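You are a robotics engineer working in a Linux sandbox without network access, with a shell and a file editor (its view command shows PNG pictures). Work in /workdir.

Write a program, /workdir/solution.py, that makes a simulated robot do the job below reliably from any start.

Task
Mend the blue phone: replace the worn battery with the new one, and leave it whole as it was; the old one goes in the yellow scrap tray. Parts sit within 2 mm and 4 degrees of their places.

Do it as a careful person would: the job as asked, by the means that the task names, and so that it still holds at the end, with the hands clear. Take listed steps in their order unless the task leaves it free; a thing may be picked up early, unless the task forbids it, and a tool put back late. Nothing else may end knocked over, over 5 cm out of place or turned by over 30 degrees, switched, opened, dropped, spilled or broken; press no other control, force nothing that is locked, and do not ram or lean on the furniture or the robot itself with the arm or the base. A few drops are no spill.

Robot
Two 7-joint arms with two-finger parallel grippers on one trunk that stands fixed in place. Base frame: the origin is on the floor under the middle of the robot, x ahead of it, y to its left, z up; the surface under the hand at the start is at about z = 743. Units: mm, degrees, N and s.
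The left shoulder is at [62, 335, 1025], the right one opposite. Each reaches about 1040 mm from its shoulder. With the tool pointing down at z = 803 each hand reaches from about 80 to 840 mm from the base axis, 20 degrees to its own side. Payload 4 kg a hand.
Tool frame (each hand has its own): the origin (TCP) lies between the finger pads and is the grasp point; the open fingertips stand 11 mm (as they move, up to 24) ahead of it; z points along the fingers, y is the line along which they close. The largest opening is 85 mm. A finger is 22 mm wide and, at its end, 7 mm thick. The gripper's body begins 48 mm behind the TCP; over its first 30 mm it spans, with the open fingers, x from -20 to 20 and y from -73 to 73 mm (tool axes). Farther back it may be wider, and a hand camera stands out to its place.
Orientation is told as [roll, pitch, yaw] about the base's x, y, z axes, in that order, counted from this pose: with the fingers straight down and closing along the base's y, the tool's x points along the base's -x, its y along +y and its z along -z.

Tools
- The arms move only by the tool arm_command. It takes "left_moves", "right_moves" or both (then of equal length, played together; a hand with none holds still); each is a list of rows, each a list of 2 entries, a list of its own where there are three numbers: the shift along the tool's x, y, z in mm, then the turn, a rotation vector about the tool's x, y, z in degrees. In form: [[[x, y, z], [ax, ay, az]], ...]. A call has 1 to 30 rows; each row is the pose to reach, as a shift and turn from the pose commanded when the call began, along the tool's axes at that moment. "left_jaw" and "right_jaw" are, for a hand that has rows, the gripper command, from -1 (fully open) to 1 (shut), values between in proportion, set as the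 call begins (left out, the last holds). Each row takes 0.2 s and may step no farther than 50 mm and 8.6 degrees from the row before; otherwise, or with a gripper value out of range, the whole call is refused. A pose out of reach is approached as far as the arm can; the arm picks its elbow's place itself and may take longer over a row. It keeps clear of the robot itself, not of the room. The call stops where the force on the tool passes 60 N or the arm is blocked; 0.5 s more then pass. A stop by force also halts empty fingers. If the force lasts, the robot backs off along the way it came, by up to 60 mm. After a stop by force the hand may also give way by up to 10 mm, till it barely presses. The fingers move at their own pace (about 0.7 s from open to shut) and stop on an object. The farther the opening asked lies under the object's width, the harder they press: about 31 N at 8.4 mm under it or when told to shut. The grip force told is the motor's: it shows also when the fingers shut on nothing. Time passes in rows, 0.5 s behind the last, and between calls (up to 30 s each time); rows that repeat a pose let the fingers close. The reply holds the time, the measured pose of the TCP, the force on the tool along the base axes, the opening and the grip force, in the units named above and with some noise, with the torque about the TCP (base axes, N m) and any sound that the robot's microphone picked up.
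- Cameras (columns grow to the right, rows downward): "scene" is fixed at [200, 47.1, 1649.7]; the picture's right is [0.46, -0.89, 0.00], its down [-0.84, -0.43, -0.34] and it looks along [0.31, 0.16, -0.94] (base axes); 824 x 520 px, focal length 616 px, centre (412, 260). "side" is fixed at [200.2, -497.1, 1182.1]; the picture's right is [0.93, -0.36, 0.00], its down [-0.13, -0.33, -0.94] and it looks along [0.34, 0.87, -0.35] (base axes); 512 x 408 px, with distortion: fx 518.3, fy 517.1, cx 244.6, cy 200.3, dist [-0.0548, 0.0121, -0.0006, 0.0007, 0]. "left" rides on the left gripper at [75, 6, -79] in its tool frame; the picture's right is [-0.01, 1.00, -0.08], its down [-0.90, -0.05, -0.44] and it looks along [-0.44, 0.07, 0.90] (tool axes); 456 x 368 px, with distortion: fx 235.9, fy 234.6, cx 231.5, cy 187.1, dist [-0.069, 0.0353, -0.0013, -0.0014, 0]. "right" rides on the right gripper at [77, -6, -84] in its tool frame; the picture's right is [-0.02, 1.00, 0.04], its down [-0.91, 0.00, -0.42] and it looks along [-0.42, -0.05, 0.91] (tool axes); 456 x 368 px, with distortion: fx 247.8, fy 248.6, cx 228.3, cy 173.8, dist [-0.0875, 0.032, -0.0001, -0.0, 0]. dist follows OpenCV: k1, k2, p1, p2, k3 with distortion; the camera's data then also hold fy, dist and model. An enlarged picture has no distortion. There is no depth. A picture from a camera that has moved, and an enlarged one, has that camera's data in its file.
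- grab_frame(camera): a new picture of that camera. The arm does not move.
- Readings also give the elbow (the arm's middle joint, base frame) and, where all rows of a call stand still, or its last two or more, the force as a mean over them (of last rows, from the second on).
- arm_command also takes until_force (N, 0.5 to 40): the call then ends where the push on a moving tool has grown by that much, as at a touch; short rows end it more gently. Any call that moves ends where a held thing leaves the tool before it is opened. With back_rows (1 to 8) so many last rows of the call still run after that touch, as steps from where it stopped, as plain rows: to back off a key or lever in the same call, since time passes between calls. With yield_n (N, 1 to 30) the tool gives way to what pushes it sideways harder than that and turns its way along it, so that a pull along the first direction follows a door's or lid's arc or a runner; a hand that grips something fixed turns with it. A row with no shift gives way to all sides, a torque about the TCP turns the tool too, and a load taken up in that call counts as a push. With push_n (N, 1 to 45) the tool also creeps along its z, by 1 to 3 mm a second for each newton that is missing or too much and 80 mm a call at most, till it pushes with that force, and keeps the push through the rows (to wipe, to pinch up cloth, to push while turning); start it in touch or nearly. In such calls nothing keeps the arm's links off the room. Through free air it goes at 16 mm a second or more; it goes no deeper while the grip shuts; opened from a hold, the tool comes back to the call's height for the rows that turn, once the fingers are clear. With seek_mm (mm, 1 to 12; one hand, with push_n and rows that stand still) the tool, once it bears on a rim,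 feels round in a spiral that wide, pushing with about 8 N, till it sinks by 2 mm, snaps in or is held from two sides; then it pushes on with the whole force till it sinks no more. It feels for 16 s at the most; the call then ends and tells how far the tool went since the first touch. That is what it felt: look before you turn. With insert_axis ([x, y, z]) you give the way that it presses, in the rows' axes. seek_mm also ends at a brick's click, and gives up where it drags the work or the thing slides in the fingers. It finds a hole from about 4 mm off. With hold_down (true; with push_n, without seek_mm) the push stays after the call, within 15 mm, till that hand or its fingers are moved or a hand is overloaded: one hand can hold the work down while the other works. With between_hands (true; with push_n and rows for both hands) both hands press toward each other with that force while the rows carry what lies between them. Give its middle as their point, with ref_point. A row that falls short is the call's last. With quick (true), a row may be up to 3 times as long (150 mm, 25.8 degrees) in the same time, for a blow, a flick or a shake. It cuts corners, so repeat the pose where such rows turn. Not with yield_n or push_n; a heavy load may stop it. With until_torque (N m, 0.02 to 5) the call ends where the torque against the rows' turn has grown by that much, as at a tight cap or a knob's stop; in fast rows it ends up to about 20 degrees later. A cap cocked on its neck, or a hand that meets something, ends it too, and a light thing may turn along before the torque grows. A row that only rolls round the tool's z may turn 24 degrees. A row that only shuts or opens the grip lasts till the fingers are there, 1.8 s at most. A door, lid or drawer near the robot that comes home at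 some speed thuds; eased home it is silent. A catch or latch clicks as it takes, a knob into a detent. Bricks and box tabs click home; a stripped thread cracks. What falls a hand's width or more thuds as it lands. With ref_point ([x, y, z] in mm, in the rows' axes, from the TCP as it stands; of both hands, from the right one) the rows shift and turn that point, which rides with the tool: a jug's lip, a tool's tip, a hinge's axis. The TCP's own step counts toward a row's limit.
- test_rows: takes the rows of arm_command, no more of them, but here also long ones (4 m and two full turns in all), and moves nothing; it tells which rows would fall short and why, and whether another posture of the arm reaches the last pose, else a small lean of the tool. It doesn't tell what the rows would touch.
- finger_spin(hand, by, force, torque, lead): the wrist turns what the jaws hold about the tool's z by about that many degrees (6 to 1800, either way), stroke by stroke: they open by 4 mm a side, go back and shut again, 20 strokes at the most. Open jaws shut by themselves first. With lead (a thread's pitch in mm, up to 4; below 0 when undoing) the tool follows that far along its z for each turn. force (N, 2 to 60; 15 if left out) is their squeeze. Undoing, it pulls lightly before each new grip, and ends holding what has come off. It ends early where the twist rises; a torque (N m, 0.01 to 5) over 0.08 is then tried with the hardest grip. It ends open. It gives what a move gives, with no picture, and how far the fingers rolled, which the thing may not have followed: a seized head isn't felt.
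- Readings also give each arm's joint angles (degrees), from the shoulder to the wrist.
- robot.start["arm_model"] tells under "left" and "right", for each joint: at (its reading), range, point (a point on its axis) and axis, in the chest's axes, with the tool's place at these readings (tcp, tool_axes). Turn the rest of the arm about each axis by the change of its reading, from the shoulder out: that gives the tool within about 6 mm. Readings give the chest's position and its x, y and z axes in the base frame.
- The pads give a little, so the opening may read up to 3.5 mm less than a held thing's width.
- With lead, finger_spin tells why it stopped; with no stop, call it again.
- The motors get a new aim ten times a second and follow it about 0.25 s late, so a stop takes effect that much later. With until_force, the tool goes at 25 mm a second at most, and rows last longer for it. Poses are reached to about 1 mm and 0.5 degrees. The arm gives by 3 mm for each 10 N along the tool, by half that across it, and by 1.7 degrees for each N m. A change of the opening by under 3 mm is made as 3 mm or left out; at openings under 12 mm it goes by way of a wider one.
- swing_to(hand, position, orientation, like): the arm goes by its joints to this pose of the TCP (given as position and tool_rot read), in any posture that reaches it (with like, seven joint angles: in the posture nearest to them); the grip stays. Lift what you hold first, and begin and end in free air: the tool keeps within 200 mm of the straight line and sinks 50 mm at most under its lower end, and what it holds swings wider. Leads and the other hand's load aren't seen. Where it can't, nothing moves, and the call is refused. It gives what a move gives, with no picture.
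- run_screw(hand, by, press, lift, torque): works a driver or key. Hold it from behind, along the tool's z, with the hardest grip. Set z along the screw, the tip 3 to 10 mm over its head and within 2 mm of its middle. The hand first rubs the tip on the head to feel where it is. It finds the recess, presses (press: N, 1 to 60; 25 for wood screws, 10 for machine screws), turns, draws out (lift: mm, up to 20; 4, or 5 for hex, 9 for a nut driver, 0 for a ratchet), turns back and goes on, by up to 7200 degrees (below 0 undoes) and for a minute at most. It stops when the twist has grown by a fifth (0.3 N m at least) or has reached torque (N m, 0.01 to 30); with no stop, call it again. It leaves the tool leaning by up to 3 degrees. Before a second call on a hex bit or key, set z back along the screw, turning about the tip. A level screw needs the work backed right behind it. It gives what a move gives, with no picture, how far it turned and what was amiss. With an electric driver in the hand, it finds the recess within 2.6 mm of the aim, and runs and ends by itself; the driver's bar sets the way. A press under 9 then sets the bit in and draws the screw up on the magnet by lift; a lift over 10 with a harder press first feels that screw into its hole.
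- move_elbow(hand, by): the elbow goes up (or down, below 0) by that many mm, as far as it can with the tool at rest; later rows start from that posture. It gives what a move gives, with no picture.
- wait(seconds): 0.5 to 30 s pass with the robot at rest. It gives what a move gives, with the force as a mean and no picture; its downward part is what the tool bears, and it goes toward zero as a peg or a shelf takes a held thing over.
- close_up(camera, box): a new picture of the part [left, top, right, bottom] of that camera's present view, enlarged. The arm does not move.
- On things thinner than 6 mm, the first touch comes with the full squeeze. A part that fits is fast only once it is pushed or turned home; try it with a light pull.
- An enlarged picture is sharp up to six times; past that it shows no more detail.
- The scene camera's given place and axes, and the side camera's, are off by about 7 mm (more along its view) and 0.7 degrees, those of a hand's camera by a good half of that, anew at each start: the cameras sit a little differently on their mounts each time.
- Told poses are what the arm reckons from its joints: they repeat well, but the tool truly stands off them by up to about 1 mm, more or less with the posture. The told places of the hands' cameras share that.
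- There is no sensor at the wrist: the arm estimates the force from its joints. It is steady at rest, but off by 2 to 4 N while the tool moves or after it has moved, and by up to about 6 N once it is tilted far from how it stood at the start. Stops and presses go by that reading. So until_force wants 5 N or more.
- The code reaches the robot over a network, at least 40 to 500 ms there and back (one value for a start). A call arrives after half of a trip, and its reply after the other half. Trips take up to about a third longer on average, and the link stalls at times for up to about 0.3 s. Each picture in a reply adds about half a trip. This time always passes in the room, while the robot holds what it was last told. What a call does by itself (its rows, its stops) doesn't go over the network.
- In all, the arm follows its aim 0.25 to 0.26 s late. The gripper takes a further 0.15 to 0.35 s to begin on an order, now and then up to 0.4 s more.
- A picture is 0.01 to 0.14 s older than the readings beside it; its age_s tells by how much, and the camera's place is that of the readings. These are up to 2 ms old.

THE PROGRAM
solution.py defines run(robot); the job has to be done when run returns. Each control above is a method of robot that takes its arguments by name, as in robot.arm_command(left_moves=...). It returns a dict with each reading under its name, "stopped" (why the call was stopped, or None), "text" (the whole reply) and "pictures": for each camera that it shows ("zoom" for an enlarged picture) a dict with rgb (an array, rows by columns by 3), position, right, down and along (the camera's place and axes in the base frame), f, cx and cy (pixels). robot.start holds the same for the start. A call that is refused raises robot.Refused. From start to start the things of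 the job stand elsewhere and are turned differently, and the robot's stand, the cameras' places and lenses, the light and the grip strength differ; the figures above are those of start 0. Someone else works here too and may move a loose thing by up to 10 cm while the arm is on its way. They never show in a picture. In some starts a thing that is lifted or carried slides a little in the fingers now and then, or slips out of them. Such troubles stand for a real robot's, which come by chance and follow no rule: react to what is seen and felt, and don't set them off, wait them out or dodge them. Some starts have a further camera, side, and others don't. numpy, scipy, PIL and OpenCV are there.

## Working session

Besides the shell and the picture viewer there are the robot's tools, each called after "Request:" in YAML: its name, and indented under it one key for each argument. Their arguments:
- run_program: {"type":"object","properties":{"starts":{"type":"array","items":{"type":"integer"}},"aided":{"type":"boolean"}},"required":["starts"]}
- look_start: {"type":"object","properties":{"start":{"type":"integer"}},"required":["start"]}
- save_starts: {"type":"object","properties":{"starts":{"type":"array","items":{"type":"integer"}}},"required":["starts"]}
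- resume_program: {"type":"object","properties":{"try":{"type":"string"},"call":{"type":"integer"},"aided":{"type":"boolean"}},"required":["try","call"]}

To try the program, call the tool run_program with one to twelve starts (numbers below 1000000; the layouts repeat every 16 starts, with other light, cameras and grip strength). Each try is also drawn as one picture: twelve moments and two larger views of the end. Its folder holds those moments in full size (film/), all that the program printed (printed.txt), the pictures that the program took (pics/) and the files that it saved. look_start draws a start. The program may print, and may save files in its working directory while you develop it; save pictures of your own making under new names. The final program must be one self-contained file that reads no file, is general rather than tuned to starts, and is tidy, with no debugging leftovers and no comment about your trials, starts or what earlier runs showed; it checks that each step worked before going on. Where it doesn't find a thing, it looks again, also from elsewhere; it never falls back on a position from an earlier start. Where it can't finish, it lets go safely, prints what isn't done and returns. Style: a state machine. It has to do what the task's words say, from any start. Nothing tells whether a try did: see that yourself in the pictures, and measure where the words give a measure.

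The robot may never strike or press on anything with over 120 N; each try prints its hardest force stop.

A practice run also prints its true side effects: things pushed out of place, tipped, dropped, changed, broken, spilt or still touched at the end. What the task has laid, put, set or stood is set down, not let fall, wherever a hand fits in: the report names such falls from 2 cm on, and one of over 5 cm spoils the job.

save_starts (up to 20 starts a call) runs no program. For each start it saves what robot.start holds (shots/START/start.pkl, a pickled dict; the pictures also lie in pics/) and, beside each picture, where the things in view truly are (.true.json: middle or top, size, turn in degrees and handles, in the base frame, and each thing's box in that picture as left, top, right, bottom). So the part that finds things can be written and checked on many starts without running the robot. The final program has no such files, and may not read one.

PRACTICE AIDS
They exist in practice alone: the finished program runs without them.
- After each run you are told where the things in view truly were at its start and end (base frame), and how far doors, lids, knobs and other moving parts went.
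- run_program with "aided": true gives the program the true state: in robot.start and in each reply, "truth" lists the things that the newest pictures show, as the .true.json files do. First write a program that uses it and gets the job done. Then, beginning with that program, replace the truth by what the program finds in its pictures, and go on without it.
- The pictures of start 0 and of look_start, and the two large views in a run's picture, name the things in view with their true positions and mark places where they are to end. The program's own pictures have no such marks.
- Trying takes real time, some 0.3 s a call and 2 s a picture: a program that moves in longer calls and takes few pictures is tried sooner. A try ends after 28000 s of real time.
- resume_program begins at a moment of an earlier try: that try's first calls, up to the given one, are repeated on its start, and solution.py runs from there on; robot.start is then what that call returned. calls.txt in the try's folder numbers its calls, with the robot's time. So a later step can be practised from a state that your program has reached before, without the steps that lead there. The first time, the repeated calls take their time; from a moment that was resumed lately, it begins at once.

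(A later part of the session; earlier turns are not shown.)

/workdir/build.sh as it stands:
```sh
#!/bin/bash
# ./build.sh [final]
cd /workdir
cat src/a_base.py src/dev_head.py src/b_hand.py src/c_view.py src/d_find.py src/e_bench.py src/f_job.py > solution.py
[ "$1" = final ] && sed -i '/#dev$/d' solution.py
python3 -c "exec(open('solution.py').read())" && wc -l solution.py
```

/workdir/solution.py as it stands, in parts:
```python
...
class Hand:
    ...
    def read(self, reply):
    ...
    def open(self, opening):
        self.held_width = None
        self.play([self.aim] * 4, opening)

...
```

```bash
cd /workdir && sed -n 860,1130p solution.py
```

```text
        return self.loosen

    def with_chassis(self, top):
        """The whole phone as one part, known by what lies uppermost in it."""
        x, z = top.seat[[0, 2], 3] / self.scale
        whole = Part("phone", top.shape, self.scale, (125, 59.4, 12.6 + z), (x, z), (-x, 12.3 + z))
        whole.pose, whole.in_tool = top.pose, top.in_tool
        top.pose, top.fast = self.holder @ top.seat, True
        return whole

    def pick(self):
        """Takes a loose part. Where its height is hard to see, the fingers feel their way down to what it lies on."""
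        part = self.part
        if part.is_upside_down and part in self.room.taken:
            return self.turn_over
        grip = self.choose_grip(part)
        if not grip or len(part.missed) >= 2:
            return self.drag
        tool, spot = grip
        part.missed.append(spot)
        self.straddle(part, tool, beyond=7 if part is self.link or part.is_upside_down else 0)
        if self.hand.pose[2, 3] - tool[2, 3] > -part.grip[2, 3] - (1.0 if part.is_upside_down else 2.5):
            raise Trouble(f"the fingers find no room beside the {part.name}")
        self.hand.ease()
        self.hand.grip(part.span(spot), GENTLE)
        return self.lift

    def drag(self):
        """Slides a part that is hemmed in out into the open, with the fingertips on top of it."""
        hand, part = self.hand, self.part
        part.missed = []
        self.room.taken.pop(part, None)
        tool = self.stance(flat(*part.pose[:3, 3], yaw_of(self.ahead)), 0)
        if np.all(np.abs((inverse(self.tray) @ part.pose)[:2, 3]) < self.tray_half):
            way = shift(*(self.tray - part.pose)[:2, 3])
        else:
            way = next((way for way in self.room.ways_out(part.pose, part.half) if self.usable(way @ tool)), shift())
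        if not self.touch(tool, 10, 8):
            raise Trouble(f"the {part.name} is not where it was seen")
        hand.slide(way, 10)
        part.pose = level(way @ part.pose)
        return self.locate

    def upending(self, part, pose):
        """The tool's way as it takes one end of the part and swings the other end through underneath."""
        heel = level(pose) @ shift(-part.half[0])
        grip = tool_at(shift(part.length - 10, 0, -part.thickness), part.width, UPENDING_LEAN)
        way = [heel @ shift(part.length * share ** 2, 0, 5 * (share > 0)) @ turn(y=-102 * share) @ grip
               for share in np.linspace(0, 1, 20)]
        along = part.length - np.sqrt((part.length - 8) ** 2 - UPENDED_HEIGHT ** 2)
        tips = apply(way[-1], [0, 0, tip_length(part.width)])
        return way + [shift(*apply(heel, [along, 0, UPENDED_HEIGHT - part.thickness]) - tips) @ way[-1]]

    def turn_over(self):
        """Stands a part that lies on its face on end, lowers it well past upright and lets it tip onto its back."""
        hand, part = self.hand, self.part
        if (inverse(self.room.taken.pop(part)[0]) @ part.pose)[0, 0] < 0:
            part.pose = part.pose @ turn(z=180)
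        grip, *swing, lowered = self.upending(part, part.pose)
        self.straddle(part, grip, beyond=7)
        hand.ease()
        hand.grip(part.width, GENTLE)
        part.in_tool = inverse(hand.pose) @ part.pose
        hand.play(swing)
        hand.descend(raised(hand.aim, -5 - part.thickness), 5, 5)
        hand.move(lowered, step=4)
        hand.open(part.width + 16)
        part.in_tool, part.shape = None, part.face
        hand.move(tool_at(flat(*self.tips(lowered), yaw_of(part.pose)), hand.opening))
        return self.locate

    def loosen(self):
        """Frees the part while a finger holds the chassis down, since the holder lets go of that easily."""
        part = self.part
        part.pulls += 1
        method = {self.cover: self.pry_cover, self.frame: self.pry_frame}.get(part, self.lever_out)
        method(part, 1 if part.pulls % 2 else -1)
        return self.lift

    def pry_cover(self, cover, side):
        """With the hand rolled, one pad grips the chassis and the other the cover; then both take the cover."""
        hand = self.hand
        seam = level(cover.pose) @ shift(z=-cover.thickness) @ turn(x=4 * side)
        start = self.roll_apart(cover, seam, side, 0.0)
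        hand.move(swung(start, seam, turn(x=2.5 * side)))
        hand.open(cover.width + 8)
        hand.steer(tool_at(level(cover.pose) @ cover.grip, cover.width))
        hand.grip(cover.width, FIRM)

    def pry_frame(self, frame, side):
        """The fingertips come to stand on the narrow ledge that the chassis has round the frame."""
        ledge = level(frame.pose) @ shift(z=0.9 - frame.thickness)
        self.straighten(frame, self.roll_apart(frame, ledge, -side, 0.15))

    def roll_apart(self, part, spot, side, bearing):
        """Grips at the spot, bears down and rolls until the snap fit pops; returns the pose before the roll.

        Bearing tells how deep the arm may aim, in mm for each newton of the grip, without making the pads slide.
        """
        hand = self.hand
        self.straddle(part, tool_at(spot, part.width))
        hand.grip(part.width, FIRM)
        start, depth = hand.aim, np.clip(bearing * hand.squeeze, 4, 14)
        for angles in (range(6), (6, 7), (8, 9), (10, 11), (12, 13)):
            hand.play([swung(raised(start, -depth), spot, turn(x=angle * side)) for angle in angles])
            if "pop" in hand.sounds:
                break
        return start

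    def lever_out(self, part, side):
        """The fingertips stand on the floor beside the part, and the hand rolls over one of them."""
        hand = self.hand
        floor = level(part.pose) @ shift(part.grip[0, 3], 0, -part.thickness)
        self.straddle(part, tool_at(floor, part.width + 7), beyond=4)
        hand.grip(part.width, FIRM)
        upright, start = hand.pose, hand.aim
        pivot = floor @ shift(y=-side * (part.width / 2 + 7))
        angle = side * (12 if part is self.link else 7)
        hand.play([swung(start, pivot, turn(x=angle * k / 8)) for k in range(1, 9)])
        self.straighten(part, upright)

    def straighten(self, part, upright):
        """Draws the loosened part out of its seat, and rolls the hand back."""
        self.hand.move(raised(self.hand.aim, self.hand.lag() + 6), step=3)
        self.hand.move(raised(upright, 9))
        part.pose = raised(part.pose, 9)

    def lift(self):
        """Raises the part just clear of the phone, and makes sure that the rest of the phone has stayed."""
        hand, part = self.hand, self.part
        from_seat = part.below and offset(self.phone @ part.seat, part.pose)[0] < 4
        part.in_tool = inverse(hand.pose) @ part.pose
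        hand.move(raised(hand.aim, hand.lag() + max(self.carrying_height(part) - part.pose[2, 3], 6)), step=3)
        if from_seat and hand.lag() < -6:
            hand.move(raised(hand.aim, hand.lag()), step=3)
            hand.open(part.width + 8)
            part.pose = self.phone @ part.seat
            raise Trouble(f"the {part.name} still sticks in its seat")
        seen = self.see_held(part)
        if from_seat and not self.rest_has_stayed(part):
            print(f"the whole phone came up with the {part.name}; putting it back")
            self.moves.insert(0, (self.with_chassis(part), "holder"))
        else:
            part.fast, part.missed = False, []
        self.room.taken.pop(part, None)
        if self.place == "seat" and (part.is_upside_down or not seen or not self.suits_seat(part)):
            self.moves.insert(0, (part, "bench"))
        return {"bench": self.park, "tray": self.scrap}.get(self.place, self.insert)

    def rest_has_stayed(self, part):
        expected = self.phone @ part.below.seat
        mark = Shape([part.below.shape.first_mark])
        away = {self.link: (0, 28), self.worn: (-20, 0), self.new: (-20, 0)}.get(part, (-40, 0))
        self.hand.move(shift(*self.phone[:2, :2] @ away) @ self.hand.aim, step=10)
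        seen = search(self.eye.close(expected, part.below.half + 10), mark, self.scale, expected, 7, 3, give=(1, 0.5))
        return seen is not None and abs(offset(expected, seen.pose)[1]) < 5

    # ------------------------------------------------------------ states: putting it down

    def suits_seat(self, part):
        """Whether the part, as it lies in the fingers, can be brought all the way into its seat."""
        reach = tip_length(part.width)
        corners = apply(inverse(part.in_tool), [[-9, 0, reach], [9, 0, reach]])
        along = corners[:, 0].mean() - part.grip[0, 3]
        return (-8 < along < (3 if part is self.link else 8) and corners[:, 2].min() > -part.thickness - 1.8
                and part.span(part.in_tool) == part.width
                and self.usable(self.target(part) @ inverse(part.in_tool), -5))

    def bench_target(self, part):
        """A free place from which the part can be taken again, or turned over if it is upside down."""
        for spot in self.room.free_places(part.half, [part.grip[0, 3]] + [part.half[0]] * part.is_upside_down):
            target = raised(spot, part.thickness)
            if self.usable(self.as_held(part, target) @ inverse(part.in_tool)) and self.usable(tool_at(target, 0)):
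                if not part.is_upside_down or self.can_upend(part, target):
                    return target
        raise Trouble("there is no room on the bench")

    def can_upend(self, part, pose):
        """Whether the hand can come down almost level there, on the robot's side and clear of the phone."""
        way = self.upending(part, pose)
        body = apply(inverse(self.phone) @ way[-1], [[0, 0, -back] for back in (50, 150, 250)])
        return (np.all(np.any(np.abs(body[:, :2]) > (140, 100), 1)) and body[2, 0] < body[0, 0] - 60
                and all(self.usable(tool) for tool in way[::4]) and not self.hand.falls_short(way))

    def as_held(self, part, target):
        """The target, with a half turn if the part lies the other way round in the fingers."""
        return target @ turn(z=180 * (part.in_tool[0, 0] < -0.5))

    def park(self):
        """Lays the part down on the parts board or the bare bench."""
        hand, part = self.hand, self.part
        spot = self.bench_target(part)
        target = self.as_held(part, spot)
        self.hover(part, target)
        touched = hand.descend(target @ inverse(part.in_tool), 28, 8)
        if not touched or (hand.pose @ part.in_tool)[2, 3] > target[2, 3] + 12:
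            self.room.taken[object()] = target, part.half
            raise Trouble("that place on the bench is not free")
        self.release(part)
        self.room.taken[part] = spot, part.half
        return self.next_move

    def scrap(self):
        hand, part = self.hand, self.part
        target = self.tray_target(part)
        self.hover(part, target)
        if not self.tray_is_there():
            self.see_tray()
            target = self.tray_target(part)
            self.hover(part, target)
        touched = hand.descend(target @ inverse(part.in_tool), 25, 8)
        if not touched or (hand.pose @ part.in_tool)[2, 3] > target[2, 3] + 8:
            self.see_tray()
            raise Trouble("the battery does not reach the tray's floor")
        self.release(part)
        return self.locate

    def tray_is_there(self):
        """Whether the yellow still ends at the tray's rim, as far as that shows ahead of the fingers."""
        places, outs = rim(0, 0, *self.tray_half, 10, 5)
        ahead = places @ (self.hand.pose[:3, 0] @ self.tray[:3, :2]) > 10
        points = places[ahead, None] + outs[ahead, None] * np.arange(-8, 15)[:, None]
        yellow = is_yellow(self.eye.wide().colours(apply(self.tray, np.pad(points, ((0, 0), (0, 0), (0, 1))))))
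        return np.mean(yellow.any(1) & ~yellow[:, -1]) > 0.8

    def tray_target(self, part):
        """The part in the middle of the tray, best lying across it, and tipped as little as the reach allows."""
        near = 180 * (abs(wrap(yaw_of(self.tray) - yaw_of(part.pose))) > 90)
        for lean in LEANS:
            for yaw in near + np.array([0, 180, 30, -30, 150, -150, 90, -90]):
                height = TRAY_FLOOR + part.thickness + part.half[0] * abs(np.sin(np.radians(lean)))
                target = level(self.tray, self.bench + height) @ turn(z=yaw) @ turn(y=-lean)
                if self.usable(target @ inverse(part.in_tool)):
                    return target
        raise Trouble("the tray is out of reach")

    def lies_in_tray(self, part):
        inside = np.all(np.abs((inverse(self.tray) @ part.pose)[:2, 3]) < self.tray_half - 15)
        return inside and part.pose[2, 3] < self.bench + TRAY_FLOOR + part.thickness + 5 and tilt_of(part.pose) < 8

    def target(self, part):
        if self.place == "holder":
            return self.holder @ part.seat
        if part is self.cover:
            return level(self.frame.pose, self.phone[2, 3])
        return self.phone @ part.seat

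    def insert(self):
        """Lowers the part into its seat, watched by the camera; where it stays high, tries a little to each side."""
        hand, part = self.hand, self.part
        target = self.target(part)
        if not self.hover(part, target) or self.place == "seat" and not self.suits_seat(part):
            raise Trouble(f"the {part.name} has slid in the fingers")
        hand.sounds.clear()
        nudges = [(0, 0), (0.6, 0), (-0.6, 0), (0, 0.6), (0, -0.6), (0.6, 0.6), (-0.6, -0.6), (0.6, -0.6), (-0.6, 0.6)]
        for _ in range(9):
            aim = target @ shift(*nudges[0])
            hand.descend(aim @ inverse(part.in_tool), part.thickness + 2, 5)
            self.see_held(part)
            aside, up, twist, tilt = offset(aim, part.pose)
            is_down = up < (3.2 if part.snaps else 1.4) and tilt < (4 if part is self.link else 1.5)
            is_true = aside < 0.7 and twist < 0.7
            if is_down and (is_true or part not in (self.link, self.frame)):
                if part in (self.new, self.frame, self.cover):
                    hand.press(20, 2.0)
                    part.in_tool = inverse(hand.pose) @ part.pose
                elif part is self.link and not hand.heard_it_catch():
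                    hand.ease(gap=1.5)
                break
            if is_true:
                nudges.pop(0)
```

```bash
cd /workdir && sed -n 1130,1402p solution.py; python - <<'E'
import ast,re,collections
src=open('/workdir/solution.py').read()
t=ast.parse(src)
words=collections.Counter(re.findall(r'[A-Za-z_]\w*',src))
for n in ast.walk(t):
    if isinstance(n,(ast.FunctionDef,ast.ClassDef)) and words[n.name]<2: print('unused def',n.name)
    if isinstance(n,ast.Name) and isinstance(n.ctx,ast.Store) and words[n.id]<2: print('unused name',n.id,n.lineno)
    if isinstance(n,ast.Attribute) and isinstance(n.ctx,ast.Store) and words[n.attr]<2: print('unused attr',n.attr,n.lineno)
for f in ast.walk(t):
    if isinstance(f,ast.FunctionDef):
        st={n.id for n in ast.walk(f) if isinstance(n,ast.Name) and isinstance(n.ctx,ast.Store)}|{a.arg for a in f.args.args}
        ld={n.id for n in ast.walk(f) if isinstance(n,ast.Name) and isinstance(n.ctx,ast.Load)}
        u=st-ld-{'_','self'}
        if u: print('unused local',f.name,u)
E
```

```text
                nudges.pop(0)
            hand.move(raised(hand.aim, hand.lag() + 5), step=3)
            self.see_held(part)
        else:
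            hand.descend(target @ inverse(part.in_tool), part.thickness + 2, 5)
        self.release(part)
        return self.fasten

    def fasten(self):
        """Presses the part home with the fingertips, and checks how it sits."""
        part = self.part
        self.check_seat(part, 4.5, 3.0)
        self.press_home(part)
        self.check_seat(part, 1.0 if self.hand.heard_it_catch() or not part.snaps else 0.5, 1.4)
        return self.next_move

    def press_home(self, part):
        self.touch(tool_at(level(part.pose), 0), 3, 5)
        if not any(self.hand.press(50) for _ in range(6)):
            raise Trouble(f"the {part.name} keeps giving way")

    def check_seat(self, part, proud, slant):
        part.fast = self.place == "seat" and self.hand.heard_it_catch()
        self.find(part)
        aside, up, twist, tilt = offset(self.target(part), part.pose)
        if aside > (2.0 if self.place == "holder" else 1.3) or up > proud or twist > 2.4 or tilt > slant:
            raise Trouble(f"the {part.name} does not sit right")

    def next_move(self):
        part, place = self.moves.pop(0)
        if place != "holder":
            self.troubles = 0
        elif self.part.pulls >= 6:
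            return self.give_up
        return self.locate if self.moves else self.finish

    def finish(self):
        self.withdraw()
        print("The battery is replaced, the phone is closed and the worn battery lies in the tray.")

    # ------------------------------------------------------------ states: when something went wrong

    def recover(self):
        if self.hand:
            self.rise()
        if not self.moves:
            return self.survey if self.moves is None else None
        if self.hand.held_width:
            if self.part.in_tool is not None:
                self.part.pose = self.hand.pose @ self.part.in_tool
            return self.lift
        self.part.in_tool = None
        return self.locate

    def give_up(self):
        if self.moves is None:
            print("Not done: the phone has not been opened.")
        else:
            left = [f"{part.name} to the {place}" for part, place in self.moves if place != "stays"]
            print("Not done: " + ", ".join(left))
        if self.hand and self.hand.held_width:
            self.hand.descend(self.hand.pose, 0, self.hand.pose[2, 3] - self.bench)
            self.hand.open(self.hand.opening + 8)
        if self.hand:
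            self.withdraw()

    # ------------------------------------------------------------ moving about

    def usable(self, tool, margin=5.0):
        """Whether the arm reaches the pose, and the hand keeps off the leaflet that leans back behind the phone."""
        hull = apply(inverse(self.ahead) @ tool, HAND_HULL)
        return self.hand.reaches(tool, margin) and np.all(hull[:, 0] - 0.3 * hull[:, 2] < 105 - margin)

    def stance(self, spot, opening):
        """The tool over the spot, leaning only as far as it must."""
        for lean in LEANS:
            if self.usable(tool_at(spot, opening, lean), 0):
                return tool_at(spot, opening, lean)
        raise Trouble("that place is out of reach")

    def choose_grip(self, part):
        """The tool's pose and its spot on the part, best upright and good also for the seat; None if out of reach."""
        pose, choices = part.pose if tilt_of(part.pose) > 2.5 else level(part.pose), []
        for spot, cost in part.grips():
            cost += 45 * sum(np.allclose(np.abs(spot[:3, :3]), np.abs(other[:3, :3])) and spot[0, 3] == other[0, 3]
                             for other in part.missed)
            for lean in LEANS:
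                grip = tool_at(spot, part.span(spot), lean)
                if self.usable(pose @ grip):
                    unfit = not self.usable(self.phone @ part.seat @ grip)
                    blocked = self.is_blocked(pose @ grip, part.span(spot), part)
                    slant = tilt_of(pose @ grip @ turn(x=180))
                    choices.append((cost + slant + 35 * unfit + 80 * blocked, pose @ grip, spot))
        return min(choices, key=lambda choice: choice[0])[1:] if choices else None

    def is_blocked(self, tool, span, part):
        """Whether an open fingertip would meet the holder, the tray's wall or another part."""
        blocks = [(level(self.holder, self.bench + height), half) for *half, height in HOLDER_BLOCKS * self.scale]
        blocks += [block for other, block in self.room.taken.items() if other is not part]
        for side in (-1, 1):
            blocks.append((self.tray @ shift(x=side * (self.tray_half[0] - 3)), (7, self.tray_half[1])))
            blocks.append((self.tray @ shift(y=side * (self.tray_half[1] - 3)), (self.tray_half[0], 7)))
        tips = [[x, side * (span / 2 + y), tip_length(span)] for x in (-10, 0, 10) for y in (1, 13) for side in (-1, 1)]
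        for top, half in blocks:
            points = apply(inverse(top) @ tool, tips)
            if np.any(np.all(np.abs(points[:, :2]) < half, 1) & (points[:, 2] < 0)):
                return True
        return False

    def carrying_height(self, part):
        return self.phone[2, 3] + part.thickness + 7

    def tips(self, tool):
        return apply(tool, [0, 0, tip_length(self.hand.opening)])

    def rise(self):
        missing = self.phone[2, 3] + 8 - self.tips(self.hand.aim)[2]
        if missing > 0:
            self.hand.move(raised(self.hand.aim, missing), step=8)

    def go(self, tool, opening=None):
        """Brings the tool to the pose over the top of everything on the bench; the fingers get longer as they close."""
        hand = self.hand
        self.rise()
        hand.move(raised(hand.aim, max(0, self.phone[2, 3] + 33 - hand.aim[2, 3])))
        hand.travel(raised(tool, max(0, self.phone[2, 3] + 33 - tool[2, 3])), opening)
        hand.move(tool, step=10)

    def hover(self, part, target):
        """Carries the part to above the target, low so that it would not fall far, and sees how it lies now."""
        dip = part.half[0] * np.sin(np.radians(tilt_of(target)))
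        self.hand.travel(raised(target, self.carrying_height(part) + dip - target[2, 3]) @ inverse(part.in_tool))
        return self.see_held(part)

    def overlook(self, pose, aside=(0, 0)):
        """Brings the camera high above the pose, or as near to that as the arm reaches."""
        spot = flat(*pose[:2, 3], self.bench + 190, yaw_of(self.ahead)) @ shift(aside[0] - 45, aside[1])
        home = np.r_[self.hand.shoulder[:2] + (350, 0) - spot[:2, 3], 0]
        for share in np.linspace(0, 1, 30):
            tool = tool_at(shift(*home * share) @ spot, WIDE_OPEN, 15)
            if self.usable(tool, 15):
                return self.go(tool, None if self.hand.held_width else WIDE_OPEN)

    def stand_aside(self, hand):
        spot = flat(340, hand.outward * (470 + 40 * (self.troubles % 3)), BENCH_HEIGHT + 285, 0)
        hand.swing(tool_at(spot, WIDE_OPEN), like=[0, 20, 0, 90, 0, 70, 0])

    def withdraw(self):
        self.overlook(self.ahead @ shift(-120))

    def touch(self, tool, start, beyond):
        """Comes down to the tool pose with shut fingers; tells whether they met something."""
        self.go(raised(tool, start + 8), 0)
        if self.hand.opening > 2:
            self.hand.open(0)
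        return self.hand.descend(tool, start, beyond)

    def straddle(self, part, tool, beyond=0.0):
        """Feels its way down to the tool pose, with a finger on each side of the part."""
        span = part.span(inverse(part.pose) @ tool)
        in_phone = offset(self.phone @ part.seat, part.pose)[0] < 6
        start = max(part.thickness + 2, 0 if in_phone else self.phone[2, 3] - part.pose[2, 3])
        self.go(raised(tool, start + 10), span + (7 if in_phone and span < 50 else 10))
        self.hand.descend(tool, start, beyond)
        self.hand.sounds.clear()
        part.in_tool = None

    def release(self, part):
        """Lets go, and makes sure that the part stays behind and does not cling to a finger."""
        hand = self.hand
        hand.ease()
        down, part.pose = hand.aim, hand.pose @ part.in_tool
        height, part.in_tool = part.pose[2, 3], None
        for opening in hand.opening + np.array([1.8, 5, 8, 12] if self.place == "seat" else [6, 9, 12]):
            hand.open(opening)
            if hand.opening < opening - 0.8:
                continue
            hand.move(raised(down, 12), step=4)
            seen = self.see(part, level(part.pose), 12, 8, (0.92, 1, 1.1))
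            if not seen or seen.pose[2, 3] < height + 3:
                part.pose = seen.pose if seen else part.pose
                return
            hand.move(down, step=4)

    # ------------------------------------------------------------ looking

    def see(self, part, guess, radius, swing, zooms=(1.0,)):
        picture = self.eye.close(guess, part.half + radius + 4)
        return search_lying(picture, part.shape, self.scale, guess, radius, swing, zooms)

    def see_held(self, part):
        """Measures how the part lies in the fingers, where it may have slid or tipped; tells whether it shows."""
        part.pose = self.hand.pose @ part.in_tool
        picture = self.eye.close(part.pose, part.half + 12)
        for tip in (0, -7, 7, -15, 15, -25, 25):
            guess = swung(part.pose, part.pose @ part.grip, turn(y=tip))
            seen = search(picture, part.shape, self.scale, guess, 12, 3, (0.96, 1, 1.04), enough=0.75)
            if seen:
                part.pose, part.in_tool = seen.pose, inverse(self.hand.pose) @ seen.pose
                return True
        return False

    def fixed_views(self):
        for camera in ("scene", "side"):
            if camera in self.robot.start["pictures"]:
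                yield Picture(self.robot.grab_frame(camera=camera)["pictures"][camera])

    def far_views(self):
        """Pictures of the whole bench: from the fixed cameras, then from each hand held high above it."""
        yield from self.fixed_views()
        for hand in self.hands:
            hand.travel(tool_at(flat(500, hand.outward * 170, BENCH_HEIGHT + 300, 0), WIDE_OPEN, 30))
            picture = Eye(hand).view
            self.stand_aside(hand)
            yield picture

    def wider_views(self, pose):
        """Pictures of the pose's surroundings, from one place after another."""
        for aside in ((0, 0), (-60, 110), (-60, -110)):
            self.overlook(pose, aside)
            yield self.eye.wide()
        self.stand_aside(self.hand)
        yield from self.fixed_views()

    def look_at(self, part):
        """Measures the part from close above where it is thought to lie; tells whether it is there."""
        for _ in range(3):
            grip = self.choose_grip(part)
            if not grip:
                return False
            tool = grip[0]
            spot = part.pose[:3, 3] + (0, 0, max(15, self.bench + 30 - part.pose[2, 3]))
            tool[:3, 3] += spot - apply(tool, [0, 0, tip_length(WIDE_OPEN)])
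            if offset(self.phone, part.pose)[0] < 150:
                tool = raised(tool, max(0, self.phone[2, 3] + 8 - spot[2]))
            self.go(tool, WIDE_OPEN)
            seen = self.see(part, part.pose, 14, 10, (0.94, 1, 1.06))
            if not seen:
                return False
            aside, up, twist, _ = offset(part.pose, seen.pose)
            part.pose = seen.pose
            if aside < 5 and abs(up) < 5 and twist < 5:
                break
        return True

    def find(self, part):
        if self.look_at(part):
            return
        print(f"looking for the {part.name}")
        around = level(part.pose, self.bench + 15)
        mistakable = part is self.new and self.worn.is_upside_down
        shapes = [part.face, BACKS[part.face]] if part.face in BACKS and not mistakable else [part.face]
        for picture in self.wider_views(around):
            for shape in shapes:
                seen = search_lying(picture, shape, self.scale, around, 260, shape.swing, (0.96, 1.02, 1.1))
                if seen and self.bench - 15 < seen.pose[2, 3] < self.phone[2, 3] + 25:
                    part.pose, part.shape = seen.pose, shape
                    if self.look_at(part):
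                        return
        raise Trouble(f"the {part.name} is not to be found")

    def see_tray(self):
        """Makes sure of the tray's place, from above it and else from farther off."""
        for picture in self.wider_views(self.tray):
            tray = find_tray(picture, self.tray, 220)
            if tray and tray[1][0] > 42 and tray[1][1] > 52:
                self.tray, self.tray_half = tray
                return
        raise Trouble("the tray is not to be found")


def run(robot):
    Job(robot).run()
unused local next_move {'part'}
```

```bash
cd /workdir && sed -i 's/        part, place = self.moves.pop(0)/        _, place = self.moves.pop(0)/' src/f_job.py && grep -n -A4 'def next_move' src/f_job.py; ./build.sh final && cp solution.py keep/final_a.py && md5sum solution.py
```

```text
498:    def next_move(self):
499-        _, place = self.moves.pop(0)
500-        if place != "holder":
501-            self.troubles = 0
502-        elif self.part.pulls >= 6:
1402 solution.py
9ee9c533d69ef0bdb9ff81769a21a5fb  solution.py
```

Request:
run_program:
  starts: [157,158,159,160,161,162,163,164,165,166,167,168]

```text
start 157: the program ran to its end; ended at 804 s after 716 calls; force stops 0; side effects: none; picture: runs/055_start157/film.png
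truly, at the start (base frame, mm): new battery middle [525.0, -65.0, 765.0], turned 118.0 degrees; phone chassis middle [638.0, 53.0, 779.0], turned -89.0 degrees; blue back cover middle [638.0, 53.0, 782.0], turned -89.0 degrees; scrap top [661.0, -100.0, 753.0], turned -88.0 degrees; small battery board middle [536.0, -97.0, 756.0], turned -79.0 degrees; blue parts board middle [604.0, 258.0, 752.0], turned -114.0 degrees; yellow scrap tray middle [661.0, -100.0, 762.0], turned -88.0 degrees
truly, at the end (base frame, mm): new battery middle [628.0, 52.0, 780.0], turned -89.0 degrees; phone chassis middle [638.0, 53.0, 779.0], turned -89.0 degrees; amber flex link middle [628.0, 53.0, 781.0], turned -89.0 degrees; black inner frame middle [638.0, 53.0, 781.0], turned -89.0 degrees; blue back cover middle [638.0, 53.0, 782.0], turned -89.0 degrees; worn battery middle [662.0, -101.0, 756.0], turned -90.0 degrees; scrap top [661.0, -100.0, 753.0], turned -88.0 degrees; small battery board middle [536.0, -97.0, 756.0], turned -79.0 degrees; yellow scrap tray middle [661.0, -100.0, 762.0], turned -88.0 degrees; blue parts board middle [604.0, 258.0, 752.0], turned -114.0 degrees; blue cleaning caddy middle [597.0, -460.0, 769.0], turned -65.0 degrees; leaflet middle [895.0, 17.0, 884.0], turned -95.0 degrees
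insert: the part is not between the fingers
looking for the flex link
The battery is replaced, the phone is closed and the worn battery lies in the tray.

start 158: the program ran to its end; ended at 870 s after 678 calls; force stops 0; side effects: none; picture: runs/055_start158/film.png
truly, at the start (base frame, mm): new battery middle [546.0, 208.0, 762.0], turned 93.0 degrees; phone chassis middle [698.0, 283.0, 774.0], turned -78.0 degrees; blue back cover middle [698.0, 283.0, 777.0], turned -78.0 degrees; scrap top [768.0, 156.0, 751.0], turned -95.0 degrees; blue parts board middle [626.0, 511.0, 750.0], turned -112.0 degrees; small display middle [619.0, 697.0, 762.0], turned -120.0 degrees; clear screen lens middle [562.0, 731.0, 762.0], turned -120.0 degrees; white keymat middle [505.0, 764.0, 763.0], turned -120.0 degrees; red front cover middle [626.0, 782.0, 757.0], turned -120.0 degrees; wide parts board middle [600.0, 795.0, 754.0], turned -120.0 degrees; silver arrow pad middle [540.0, 832.0, 763.0], turned -120.0 degrees; leaflet middle [920.0, 453.0, 882.0], turned -73.0 degrees; green main board middle [662.0, 845.0, 762.0], turned -120.0 degrees; small battery board middle [558.0, 173.0, 753.0], turned -68.0 degrees
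truly, at the end (base frame, mm): new battery middle [689.0, 281.0, 775.0], turned -79.0 degrees; phone chassis middle [698.0, 283.0, 774.0], turned -78.0 degrees; amber flex link middle [689.0, 282.0, 776.0], turned -79.0 degrees; blue back cover middle [698.0, 283.0, 777.0], turned -79.0 degrees; worn battery middle [766.0, 155.0, 753.0], turned -96.0 degrees; scrap top [768.0, 156.0, 751.0], turned -95.0 degrees; small battery board middle [558.0, 173.0, 753.0], turned -68.0 degrees; yellow scrap tray middle [768.0, 156.0, 760.0], turned -95.0 degrees; blue parts board middle [626.0, 511.0, 750.0], turned -112.0 degrees; leaflet middle [920.0, 453.0, 882.0], turned -73.0 degrees
The battery is replaced, the phone is closed and the worn battery lies in the tray.

start 159: the program ran to its end; ended at 1318 s after 899 calls; force stops 0; side effects: none; picture: runs/055_start159/film.png
truly, at the start (base frame, mm): new battery middle [659.0, 88.0, 750.0], turned -39.0 degrees; phone chassis middle [627.0, 175.0, 764.0], turned -87.0 degrees; blue back cover middle [627.0, 175.0, 767.0], turned -87.0 degrees; scrap top [479.0, 131.0, 739.0], turned -94.0 degrees; blue parts board middle [553.0, 335.0, 739.0], turned -73.0 degrees; white keymat middle [578.0, 589.0, 751.0], turned -75.0 degrees; clear screen lens middle [641.0, 606.0, 750.0], turned -75.0 degrees; yellow scrap tray middle [479.0, 131.0, 748.0], turned -94.0 degrees; silver arrow pad middle [554.0, 664.0, 751.0], turned -75.0 degrees; blue cleaning caddy middle [590.0, -323.0, 757.0], turned -83.0 degrees; small battery board middle [669.0, 53.0, 742.0], turned -69.0 degrees; small display middle [704.0, 623.0, 750.0], turned -75.0 degrees; wide parts board middle [621.0, 681.0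, 742.0], turned -75.0 degrees; red front cover middle [648.0, 690.0, 746.0], turned -75.0 degrees
truly, at the end (base frame, mm): new battery middle [617.0, 175.0, 765.0], turned -88.0 degrees; phone chassis middle [627.0, 175.0, 764.0], turned -87.0 degrees; amber flex link middle [617.0, 175.0, 766.0], turned 93.0 degrees; black inner frame middle [627.0, 175.0, 766.0], turned -87.0 degrees; blue back cover middle [627.0, 175.0, 767.0], turned -87.0 degrees; worn battery middle [479.0, 130.0, 742.0], turned -94.0 degrees; scrap top [480.0, 131.0, 739.0], turned -94.0 degrees; yellow scrap tray middle [480.0, 131.0, 748.0], turned -94.0 degrees; blue parts board middle [553.0, 335.0, 739.0], turned -73.0 degrees; small battery board middle [669.0, 53.0, 742.0], turned -69.0 degrees; blue cleaning caddy middle [590.0, -323.0, 757.0], turned -83.0 degrees; leaflet middle [884.0, 165.0, 873.0], turned -89.0 degrees
lift: the part is not between the fingers
looking for the flex link
lift: the part is not between the fingers
lift: the part is not between the fingers
The battery is replaced, the phone is closed and the worn battery lies in the tray.

start 160: the program ran to its end; ended at 783 s after 658 calls; force stops 0; side effects: none; picture: runs/055_start160/film.png
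truly, at the start (base frame, mm): new battery middle [437.0, 132.0, 758.0], turned 69.0 degrees; phone chassis middle [539.0, 270.0, 772.0], turned -80.0 degrees; blue back cover middle [539.0, 270.0, 775.0], turned -80.0 degrees; scrap top [616.0, 161.0, 747.0], turned -86.0 degrees; small battery board middle [427.0, 98.0, 750.0], turned -116.0 degrees; blue parts board middle [556.0, 450.0, 746.0], turned -113.0 degrees; yellow scrap tray middle [616.0, 161.0, 756.0], turned -86.0 degrees; blue cleaning caddy middle [546.0, -221.0, 765.0], turned -76.0 degrees
truly, at the end (base frame, mm): new battery middle [530.0, 268.0, 773.0], turned -80.0 degrees; phone chassis middle [539.0, 270.0, 772.0], turned -80.0 degrees; black inner frame middle [539.0, 270.0, 775.0], turned -80.0 degrees; blue back cover middle [539.0, 270.0, 775.0], turned -80.0 degrees; worn battery middle [615.0, 160.0, 750.0], turned 94.0 degrees; scrap top [616.0, 160.0, 747.0], turned -86.0 degrees; small battery board middle [427.0, 98.0, 750.0], turned -116.0 degrees; yellow scrap tray middle [616.0, 160.0, 756.0], turned -86.0 degrees; blue parts board middle [556.0, 450.0, 746.0], turned -113.0 degrees; leaflet middle [792.0, 199.0, 866.0], turned -82.0 degrees; blue cleaning caddy middle [546.0, -221.0, 765.0], turned -76.0 degrees
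The battery is replaced, the phone is closed and the worn battery lies in the tray.

start 161: the program ran to its end; ended at 1028 s after 754 calls; force stops 0; side effects: none; picture: runs/055_start161/film.png
truly, at the start (base frame, mm): new battery middle [435.0, 90.0, 762.0], turned -83.0 degrees; phone chassis middle [595.0, 164.0, 774.0], turned -88.0 degrees; blue back cover middle [595.0, 164.0, 778.0], turned -88.0 degrees; scrap top [637.0, 5.0, 750.0], turned -98.0 degrees; blue parts board middle [562.0, 360.0, 750.0], turned -89.0 degrees; small battery board middle [426.0, 56.0, 753.0], turned -99.0 degrees; leaflet middle [830.0, 180.0, 884.0], turned -92.0 degrees; yellow scrap tray middle [637.0, 5.0, 759.0], turned -98.0 degrees; white keymat middle [501.0, 590.0, 763.0], turned -73.0 degrees; blue cleaning caddy middle [553.0, -323.0, 767.0], turned -88.0 degrees; clear screen lens middle [565.0, 609.0, 761.0], turned -73.0 degrees
truly, at the end (base frame, mm): new battery middle [585.0, 163.0, 776.0], turned -88.0 degrees; phone chassis middle [595.0, 164.0, 774.0], turned -88.0 degrees; amber flex link middle [585.0, 164.0, 777.0], turned -90.0 degrees; black inner frame middle [595.0, 164.0, 777.0], turned -88.0 degrees; blue back cover middle [595.0, 164.0, 778.0], turned -88.0 degrees; worn battery middle [638.0, 8.0, 753.0], turned 82.0 degrees; scrap top [637.0, 9.0, 751.0], turned -98.0 degrees; small battery board middle [426.0, 56.0, 753.0], turned -99.0 degrees; blue parts board middle [562.0, 360.0, 750.0], turned -89.0 degrees; yellow scrap tray middle [637.0, 9.0, 759.0], turned -98.0 degrees; blue cleaning caddy middle [553.0, -323.0, 767.0], turned -88.0 degrees; leaflet middle [830.0, 180.0, 884.0], turned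 -92.0 degrees; white spray bottle middle [686.0, -514.0, 799.0], turned -81.0 degrees
The battery is replaced, the phone is closed and the worn battery lies in the tray.

start 162: the program ran to its end; ended at 717 s after 668 calls; force stops 0; side effects: none; picture: runs/055_start162/film.png
truly, at the start (base frame, mm): new battery middle [465.0, -47.0, 752.0], turned 111.0 degrees; phone chassis middle [570.0, 108.0, 765.0], turned -90.0 degrees; blue back cover middle [570.0, 108.0, 768.0], turned -90.0 degrees; scrap top [621.0, -27.0, 740.0], turned -78.0 degrees; blue parts board middle [545.0, 346.0, 739.0], turned -56.0 degrees; small battery board middle [471.0, -84.0, 743.0], turned -77.0 degrees; leaflet middle [806.0, 185.0, 871.0], turned -92.0 degrees; yellow scrap tray middle [621.0, -27.0, 748.0], turned -78.0 degrees; blue cleaning caddy middle [471.0, -368.0, 755.0], turned -90.0 degrees; white keymat middle [476.0, 606.0, 752.0], turned -92.0 degrees
truly, at the end (base frame, mm): new battery middle [560.0, 108.0, 766.0], turned -90.0 degrees; phone chassis middle [570.0, 108.0, 765.0], turned -90.0 degrees; amber flex link middle [560.0, 109.0, 767.0], turned -91.0 degrees; blue back cover middle [570.0, 108.0, 768.0], turned -91.0 degrees; worn battery middle [621.0, -26.0, 742.0], turned 102.0 degrees; scrap top [621.0, -27.0, 740.0], turned -78.0 degrees; small battery board middle [471.0, -84.0, 743.0], turned -77.0 degrees; yellow scrap tray middle [621.0, -27.0, 748.0], turned -78.0 degrees; blue parts board middle [544.0, 346.0, 739.0], turned -56.0 degrees; blue cleaning caddy middle [471.0, -368.0, 755.0], turned -90.0 degrees; white spray bottle middle [661.0, -529.0, 792.0], turned -90.0 degrees; leaflet middle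 [806.0, 185.0, 871.0], turned -92.0 degrees; small wooden rack middle [631.0, -597.0, 775.0], turned -90.0 degrees
The battery is replaced, the phone is closed and the worn battery lies in the tray.

start 163: the program ran to its end; ended at 976 s after 739 calls; force stops 0; side effects: none; picture: runs/055_start163/film.png
truly, at the start (base frame, mm): new battery middle [540.0, -77.0, 751.0], turned 110.0 degrees; phone chassis middle [657.0, 61.0, 766.0], turned -82.0 degrees; blue back cover middle [657.0, 61.0, 769.0], turned -82.0 degrees; scrap top [730.0, -50.0, 738.0], turned -66.0 degrees; small battery board middle [543.0, -107.0, 742.0], turned -80.0 degrees; blue parts board middle [608.0, 288.0, 738.0], turned -70.0 degrees; blue cleaning caddy middle [641.0, -429.0, 754.0], turned -82.0 degrees; yellow scrap tray middle [730.0, -50.0, 747.0], turned -66.0 degrees; white keymat middle [536.0, 502.0, 750.0], turned -86.0 degrees; clear screen lens middle [603.0, 507.0, 749.0], turned -86.0 degrees; leaflet middle [874.0, 146.0, 858.0], turned -78.0 degrees
truly, at the end (base frame, mm): new battery middle [646.0, 60.0, 767.0], turned -82.0 degrees; phone chassis middle [657.0, 61.0, 766.0], turned -82.0 degrees; amber flex link middle [646.0, 60.0, 769.0], turned -82.0 degrees; black inner frame middle [657.0, 61.0, 768.0], turned -82.0 degrees; blue back cover middle [657.0, 61.0, 769.0], turned -83.0 degrees; worn battery middle [730.0, -48.0, 741.0], turned -96.0 degrees; scrap top [730.0, -50.0, 738.0], turned -66.0 degrees; small battery board middle [543.0, -107.0, 742.0], turned -80.0 degrees; yellow scrap tray middle [730.0, -50.0, 747.0], turned -66.0 degrees; blue parts board middle [608.0, 288.0, 738.0], turned -70.0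 degrees; leaflet middle [874.0, 146.0, 858.0], turned -78.0 degrees; blue cleaning caddy middle [641.0, -429.0, 754.0], turned -82.0 degrees
looking for the flex link
The battery is replaced, the phone is closed and the worn battery lies in the tray.

start 164: the program ran to its end; ended at 686 s after 652 calls; force stops 0; side effects: none; picture: runs/055_start164/film.png
truly, at the start (base frame, mm): new battery middle [575.0, -181.0, 746.0], turned 87.0 degrees; phone chassis middle [573.0, 4.0, 759.0], turned -96.0 degrees; blue back cover middle [573.0, 4.0, 763.0], turned -96.0 degrees; scrap top [441.0, -118.0, 735.0], turned 94.0 degrees; blue parts board middle [582.0, 226.0, 735.0], turned -64.0 degrees; blue cleaning caddy middle [479.0, -482.0, 750.0], turned -81.0 degrees; small battery board middle [582.0, -150.0, 738.0], turned 67.0 degrees; yellow scrap tray middle [441.0, -118.0, 744.0], turned 94.0 degrees; leaflet middle [810.0, 15.0, 869.0], turned -91.0 degrees; white spray bottle middle [603.0, -643.0, 789.0], turned -96.0 degrees; white keymat middle [533.0, 473.0, 748.0], turned -86.0 degrees; clear screen lens middle [599.0, 477.0, 746.0], turned -86.0 degrees
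truly, at the end (base frame, mm): new battery middle [564.0, 5.0, 761.0], turned -96.0 degrees; phone chassis middle [573.0, 4.0, 759.0], turned -96.0 degrees; amber flex link middle [564.0, 5.0, 762.0], turned -96.0 degrees; black inner frame middle [573.0, 4.0, 762.0], turned -95.0 degrees; blue back cover middle [573.0, 4.0, 763.0], turned -95.0 degrees; worn battery middle [442.0, -115.0, 738.0], turned -86.0 degrees; scrap top [440.0, -115.0, 735.0], turned 94.0 degrees; yellow scrap tray middle [440.0, -115.0, 744.0], turned 94.0 degrees; small battery board middle [582.0, -150.0, 738.0], turned 67.0 degrees; blue parts board middle [582.0, 226.0, 735.0], turned -64.0 degrees; blue cleaning caddy middle [479.0, -482.0, 750.0], turned -81.0 degrees; white spray bottle middle [603.0, -643.0, 789.0], turned -96.0 degrees; leaflet middle [810.0, 15.0, 869.0], turned -91.0 degrees; small wooden rack middle [568.0, -704.0, 769.0], turned -96.0 degrees
The battery is replaced, the phone is closed and the worn battery lies in the tray.

start 165: the program ran to its end; ended at 702 s after 675 calls; force stops 0; side effects: none; picture: runs/055_start165/film.png
truly, at the start (base frame, mm): new battery middle [617.0, 18.0, 749.0], turned -94.0 degrees; phone chassis middle [558.0, 120.0, 762.0], turned -91.0 degrees; blue back cover middle [558.0, 120.0, 766.0], turned -91.0 degrees; scrap top [463.0, -33.0, 737.0], turned -82.0 degrees; yellow scrap tray middle [463.0, -33.0, 745.0], turned -82.0 degrees; small battery board middle [612.0, -12.0, 740.0], turned -103.0 degrees; blue parts board middle [488.0, 311.0, 736.0], turned -112.0 degrees; blue cleaning caddy middle [516.0, -371.0, 752.0], turned -78.0 degrees; leaflet middle [815.0, 104.0,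 860.0], turned -96.0 degrees; small display middle [541.0, 546.0, 748.0], turned -121.0 degrees; clear screen lens middle [487.0, 579.0, 748.0], turned -121.0 degrees; white keymat middle [432.0, 612.0, 749.0], turned -121.0 degrees
truly, at the end (base frame, mm): new battery middle [547.0, 120.0, 764.0], turned -91.0 degrees; phone chassis middle [558.0, 120.0, 762.0], turned -91.0 degrees; amber flex link middle [548.0, 120.0, 765.0], turned -93.0 degrees; blue back cover middle [558.0, 120.0, 766.0], turned -91.0 degrees; worn battery middle [464.0, -33.0, 740.0], turned -82.0 degrees; scrap top [463.0, -33.0, 737.0], turned -82.0 degrees; yellow scrap tray middle [463.0, -33.0, 745.0], turned -82.0 degrees; blue parts board middle [488.0, 311.0, 736.0], turned -112.0 degrees; small battery board middle [612.0, -12.0, 740.0], turned -103.0 degrees; blue cleaning caddy middle [516.0, -371.0, 752.0], turned -78.0 degrees; white spray bottle middle [642.0, -521.0, 789.0], turned -91.0 degrees; small wooden rack middle [612.0, -586.0, 771.0], turned -91.0 degrees; yellow dust brush middle [640.0, -653.0, 793.0], turned -91.0 degrees; leaflet middle [815.0, 104.0, 860.0], turned -96.0 degrees
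The battery is replaced, the phone is closed and the worn battery lies in the tray.

start 166: the program ran to its end; ended at 735 s after 659 calls; force stops 0; side effects: none; picture: runs/055_start166/film.png
truly, at the start (base frame, mm): new battery middle [478.0, 132.0, 759.0], turned -119.0 degrees; phone chassis middle [579.0, 258.0, 771.0], turned -79.0 degrees; blue back cover middle [579.0, 258.0, 775.0], turned -79.0 degrees; scrap top [652.0, 98.0, 749.0], turned -93.0 degrees; small battery board middle [466.0, 97.0, 751.0], turned -106.0 degrees; blue parts board middle [567.0, 463.0, 748.0], turned -125.0 degrees; yellow scrap tray middle [652.0, 98.0, 757.0], turned -93.0 degrees; clear screen lens middle [466.0, 693.0, 759.0], turned -100.0 degrees; small display middle [532.0, 682.0, 759.0], turned -100.0 degrees; white keymat middle [399.0, 705.0, 761.0], turned -100.0 degrees
truly, at the end (base frame, mm): new battery middle [570.0, 256.0, 773.0], turned -79.0 degrees; phone chassis middle [579.0, 258.0, 771.0], turned -79.0 degrees; amber flex link middle [570.0, 257.0, 774.0], turned -80.0 degrees; blue back cover middle [579.0, 258.0, 775.0], turned -79.0 degrees; worn battery middle [652.0, 98.0, 751.0], turned 86.0 degrees; scrap top [652.0, 98.0, 749.0], turned -93.0 degrees; small battery board middle [466.0, 97.0, 751.0], turned -106.0 degrees; yellow scrap tray middle [652.0, 98.0, 757.0], turned -93.0 degrees; blue parts board middle [567.0, 463.0, 748.0], turned -125.0 degrees; leaflet middle [833.0, 223.0, 880.0], turned -81.0 degrees
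The battery is replaced, the phone is closed and the worn battery lies in the tray.

start 167: the program ran to its end; ended at 724 s after 670 calls; force stops 0; side effects: none; picture: runs/055_start167/film.png
truly, at the start (base frame, mm): new battery middle [512.0, -20.0, 762.0], turned 124.0 degrees; phone chassis middle [654.0, 99.0, 775.0], turned -86.0 degrees; blue back cover middle [654.0, 99.0, 779.0], turned -86.0 degrees; scrap top [700.0, -29.0, 751.0], turned -66.0 degrees; small battery board middle [522.0, -49.0, 754.0], turned -65.0 degrees; yellow scrap tray middle [700.0, -29.0, 760.0], turned -66.0 degrees; blue parts board middle [642.0, 326.0, 751.0], turned -26.0 degrees; blue cleaning caddy middle [622.0, -391.0, 768.0], turned -83.0 degrees; white keymat middle [556.0, 551.0, 763.0], turned -78.0 degrees; clear screen lens middle [619.0, 564.0, 762.0], turned -78.0 degrees; silver arrow pad middle [536.0, 628.0, 764.0], turned -78.0 degrees
truly, at the end (base frame, mm): new battery middle [645.0, 98.0, 777.0], turned -86.0 degrees; phone chassis middle [654.0, 99.0, 775.0], turned -86.0 degrees; amber flex link middle [644.0, 99.0, 778.0], turned -86.0 degrees; black inner frame middle [654.0, 99.0, 778.0], turned -86.0 degrees; blue back cover middle [654.0, 99.0, 779.0], turned -86.0 degrees; worn battery middle [701.0, -26.0, 754.0], turned -66.0 degrees; scrap top [700.0, -29.0, 751.0], turned -66.0 degrees; small battery board middle [522.0, -49.0, 754.0], turned -65.0 degrees; yellow scrap tray middle [700.0, -29.0, 760.0], turned -66.0 degrees; blue parts board middle [640.0, 324.0, 751.0], turned -26.0 degrees; blue cleaning caddy middle [622.0, -391.0, 768.0], turned -83.0 degrees; leaflet middle [901.0, 163.0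, 888.0], turned -89.0 degrees
The battery is replaced, the phone is closed and the worn battery lies in the tray.

start 168: the program ran to its end; ended at 795 s after 734 calls; force stops 0; side effects: none; picture: runs/055_start168/film.png
truly, at the start (base frame, mm): new battery middle [786.0, -45.0, 750.0], turned -120.0 degrees; phone chassis middle [697.0, 68.0, 763.0], turned -78.0 degrees; blue back cover middle [697.0, 68.0, 767.0], turned -78.0 degrees; scrap top [601.0, -116.0, 738.0], turned -46.0 degrees; blue parts board middle [619.0, 241.0, 737.0], turned 60.0 degrees; yellow scrap tray middle [601.0, -116.0, 747.0], turned -46.0 degrees; white keymat middle [635.0, 494.0, 750.0], turned -32.0 degrees; silver arrow pad middle [567.0, 532.0, 750.0], turned -32.0 degrees; clear screen lens middle [669.0, 547.0, 748.0], turned -32.0 degrees
truly, at the end (base frame, mm): new battery middle [687.0, 66.0, 765.0], turned -78.0 degrees; phone chassis middle [697.0, 68.0, 763.0], turned -78.0 degrees; amber flex link middle [687.0, 66.0, 766.0], turned -80.0 degrees; black inner frame middle [697.0, 68.0, 766.0], turned -78.0 degrees; blue back cover middle [697.0, 68.0, 767.0], turned -78.0 degrees; worn battery middle [601.0, -114.0, 740.0], turned 135.0 degrees; scrap top [600.0, -116.0, 738.0], turned -46.0 degrees; yellow scrap tray middle [600.0, -116.0, 747.0], turned -46.0 degrees; blue parts board middle [620.0, 241.0, 737.0], turned 60.0 degrees; small battery board middle [785.0, -78.0, 740.0], turned -96.0 degrees; leaflet middle [927.0, 149.0, 862.0], turned -69.0 degrees
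The battery is replaced, the phone is closed and the worn battery lies in the tray.
```

```bash
cd /workdir && md5sum solution.py keep/final_a.py && ls runs/055_start159 runs/055_start159/film && ls runs/055_start159/pics | wc -l && ls runs/055_start159/pics | tail -150 | tr '\n' ' ' ; echo; cat runs/055_start159/printed.txt; head -3 runs/055_start159/calls.txt | cut -c1-300; grep -nE 'snap|pop|thud|heard' runs/055_start159/calls.txt | cut -c1-200 | head -40
```

```text
9ee9c533d69ef0bdb9ff81769a21a5fb  solution.py
9ee9c533d69ef0bdb9ff81769a21a5fb  keep/final_a.py
runs/055_start159:
calls.txt
film
film.png
pics
printed.txt
solution.py

runs/055_start159/film:
00_0s.png
01_47s.png
02_90s.png
03_129s.png
04_200s.png
05_308s.png
06_470s.png
07_613s.png
08_759s.png
09_893s.png
10_1100s.png
11_1318s.png
150
000_left.json 000_left.png 000_right.json 000_right.png 000_scene.json 000_scene.png 000_side.json 000_side.png 005_scene.json 005_scene.png 007_left.json 007_left.png 015_left.json 015_left.png 023_zoom.json 023_zoom.png 030_zoom.json 030_zoom.png 038_zoom.json 038_zoom.png 065_zoom.json 065_zoom.png 091_zoom.json 091_zoom.png 095_zoom.json 095_zoom.png 100_zoom.json 100_zoom.png 121_zoom.json 121_zoom.png 129_zoom.json 129_zoom.png 148_zoom.json 148_zoom.png 152_zoom.json 152_zoom.png 156_zoom.json 156_zoom.png 176_zoom.json 176_zoom.png 183_zoom.json 183_zoom.png 203_zoom.json 203_zoom.png 207_zoom.json 207_zoom.png 211_zoom.json 211_zoom.png 235_zoom.json 235_zoom.png 243_left.json 243_left.png 249_zoom.json 249_zoom.png 269_zoom.json 269_zoom.png 272_zoom.json 272_zoom.png 276_zoom.json 276_zoom.png 278_left.json 278_left.png 300_zoom.json 300_zoom.png 307_left.json 307_left.png 314_zoom.json 314_zoom.png 321_zoom.json 321_zoom.png 327_zoom.json 327_zoom.png 349_zoom.json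 349_zoom.png 353_zoom.json 353_zoom.png 363_zoom.json 363_zoom.png 374_zoom.json 374_zoom.png 381_zoom.json 381_zoom.png 416_zoom.json 416_zoom.png 422_zoom.json 422_zoom.png 463_zoom.json 463_zoom.png 472_left.json 472_left.png 478_zoom.json 478_zoom.png 524_zoom.json 524_zoom.png 553_zoom.json 553_zoom.png 559_zoom.json 559_zoom.png 581_zoom.json 581_zoom.png 590_zoom.json 590_zoom.png 619_zoom.json 619_zoom.png 624_zoom.json 624_zoom.png 634_zoom.json 634_zoom.png 640_zoom.json 640_zoom.png 647_zoom.json 647_zoom.png 685_zoom.json 685_zoom.png 692_zoom.json 692_zoom.png 715_zoom.json 715_zoom.png 719_zoom.json 719_zoom.png 730_zoom.json 730_zoom.png 741_zoom.json 741_zoom.png 748_zoom.json 748_zoom.png 782_zoom.json 782_zoom.png 788_zoom.json 788_zoom.png 817_zoom.json 817_zoom.png 844_zoom.json 844_zoom.png 866_zoom.json 866_zoom.png 872_zoom.json 872_zoom.png 895_zoom.json 895_zoom.png 899_zoom.json 899_zoom.png 910_zoom.json 910_zoom.png 917_zoom.json 917_zoom.png 924_zoom.json 924_zoom.png 959_zoom.json 959_zoom.png 
lift: the part is not between the fingers
looking for the flex link
lift: the part is not between the fingers
lift: the part is not between the fingers
The battery is replaced, the phone is closed and the worn battery lies in the tray.
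1 9.8 s swing_to
2 16.6 s swing_to
3 17.1 s grab_frame
```

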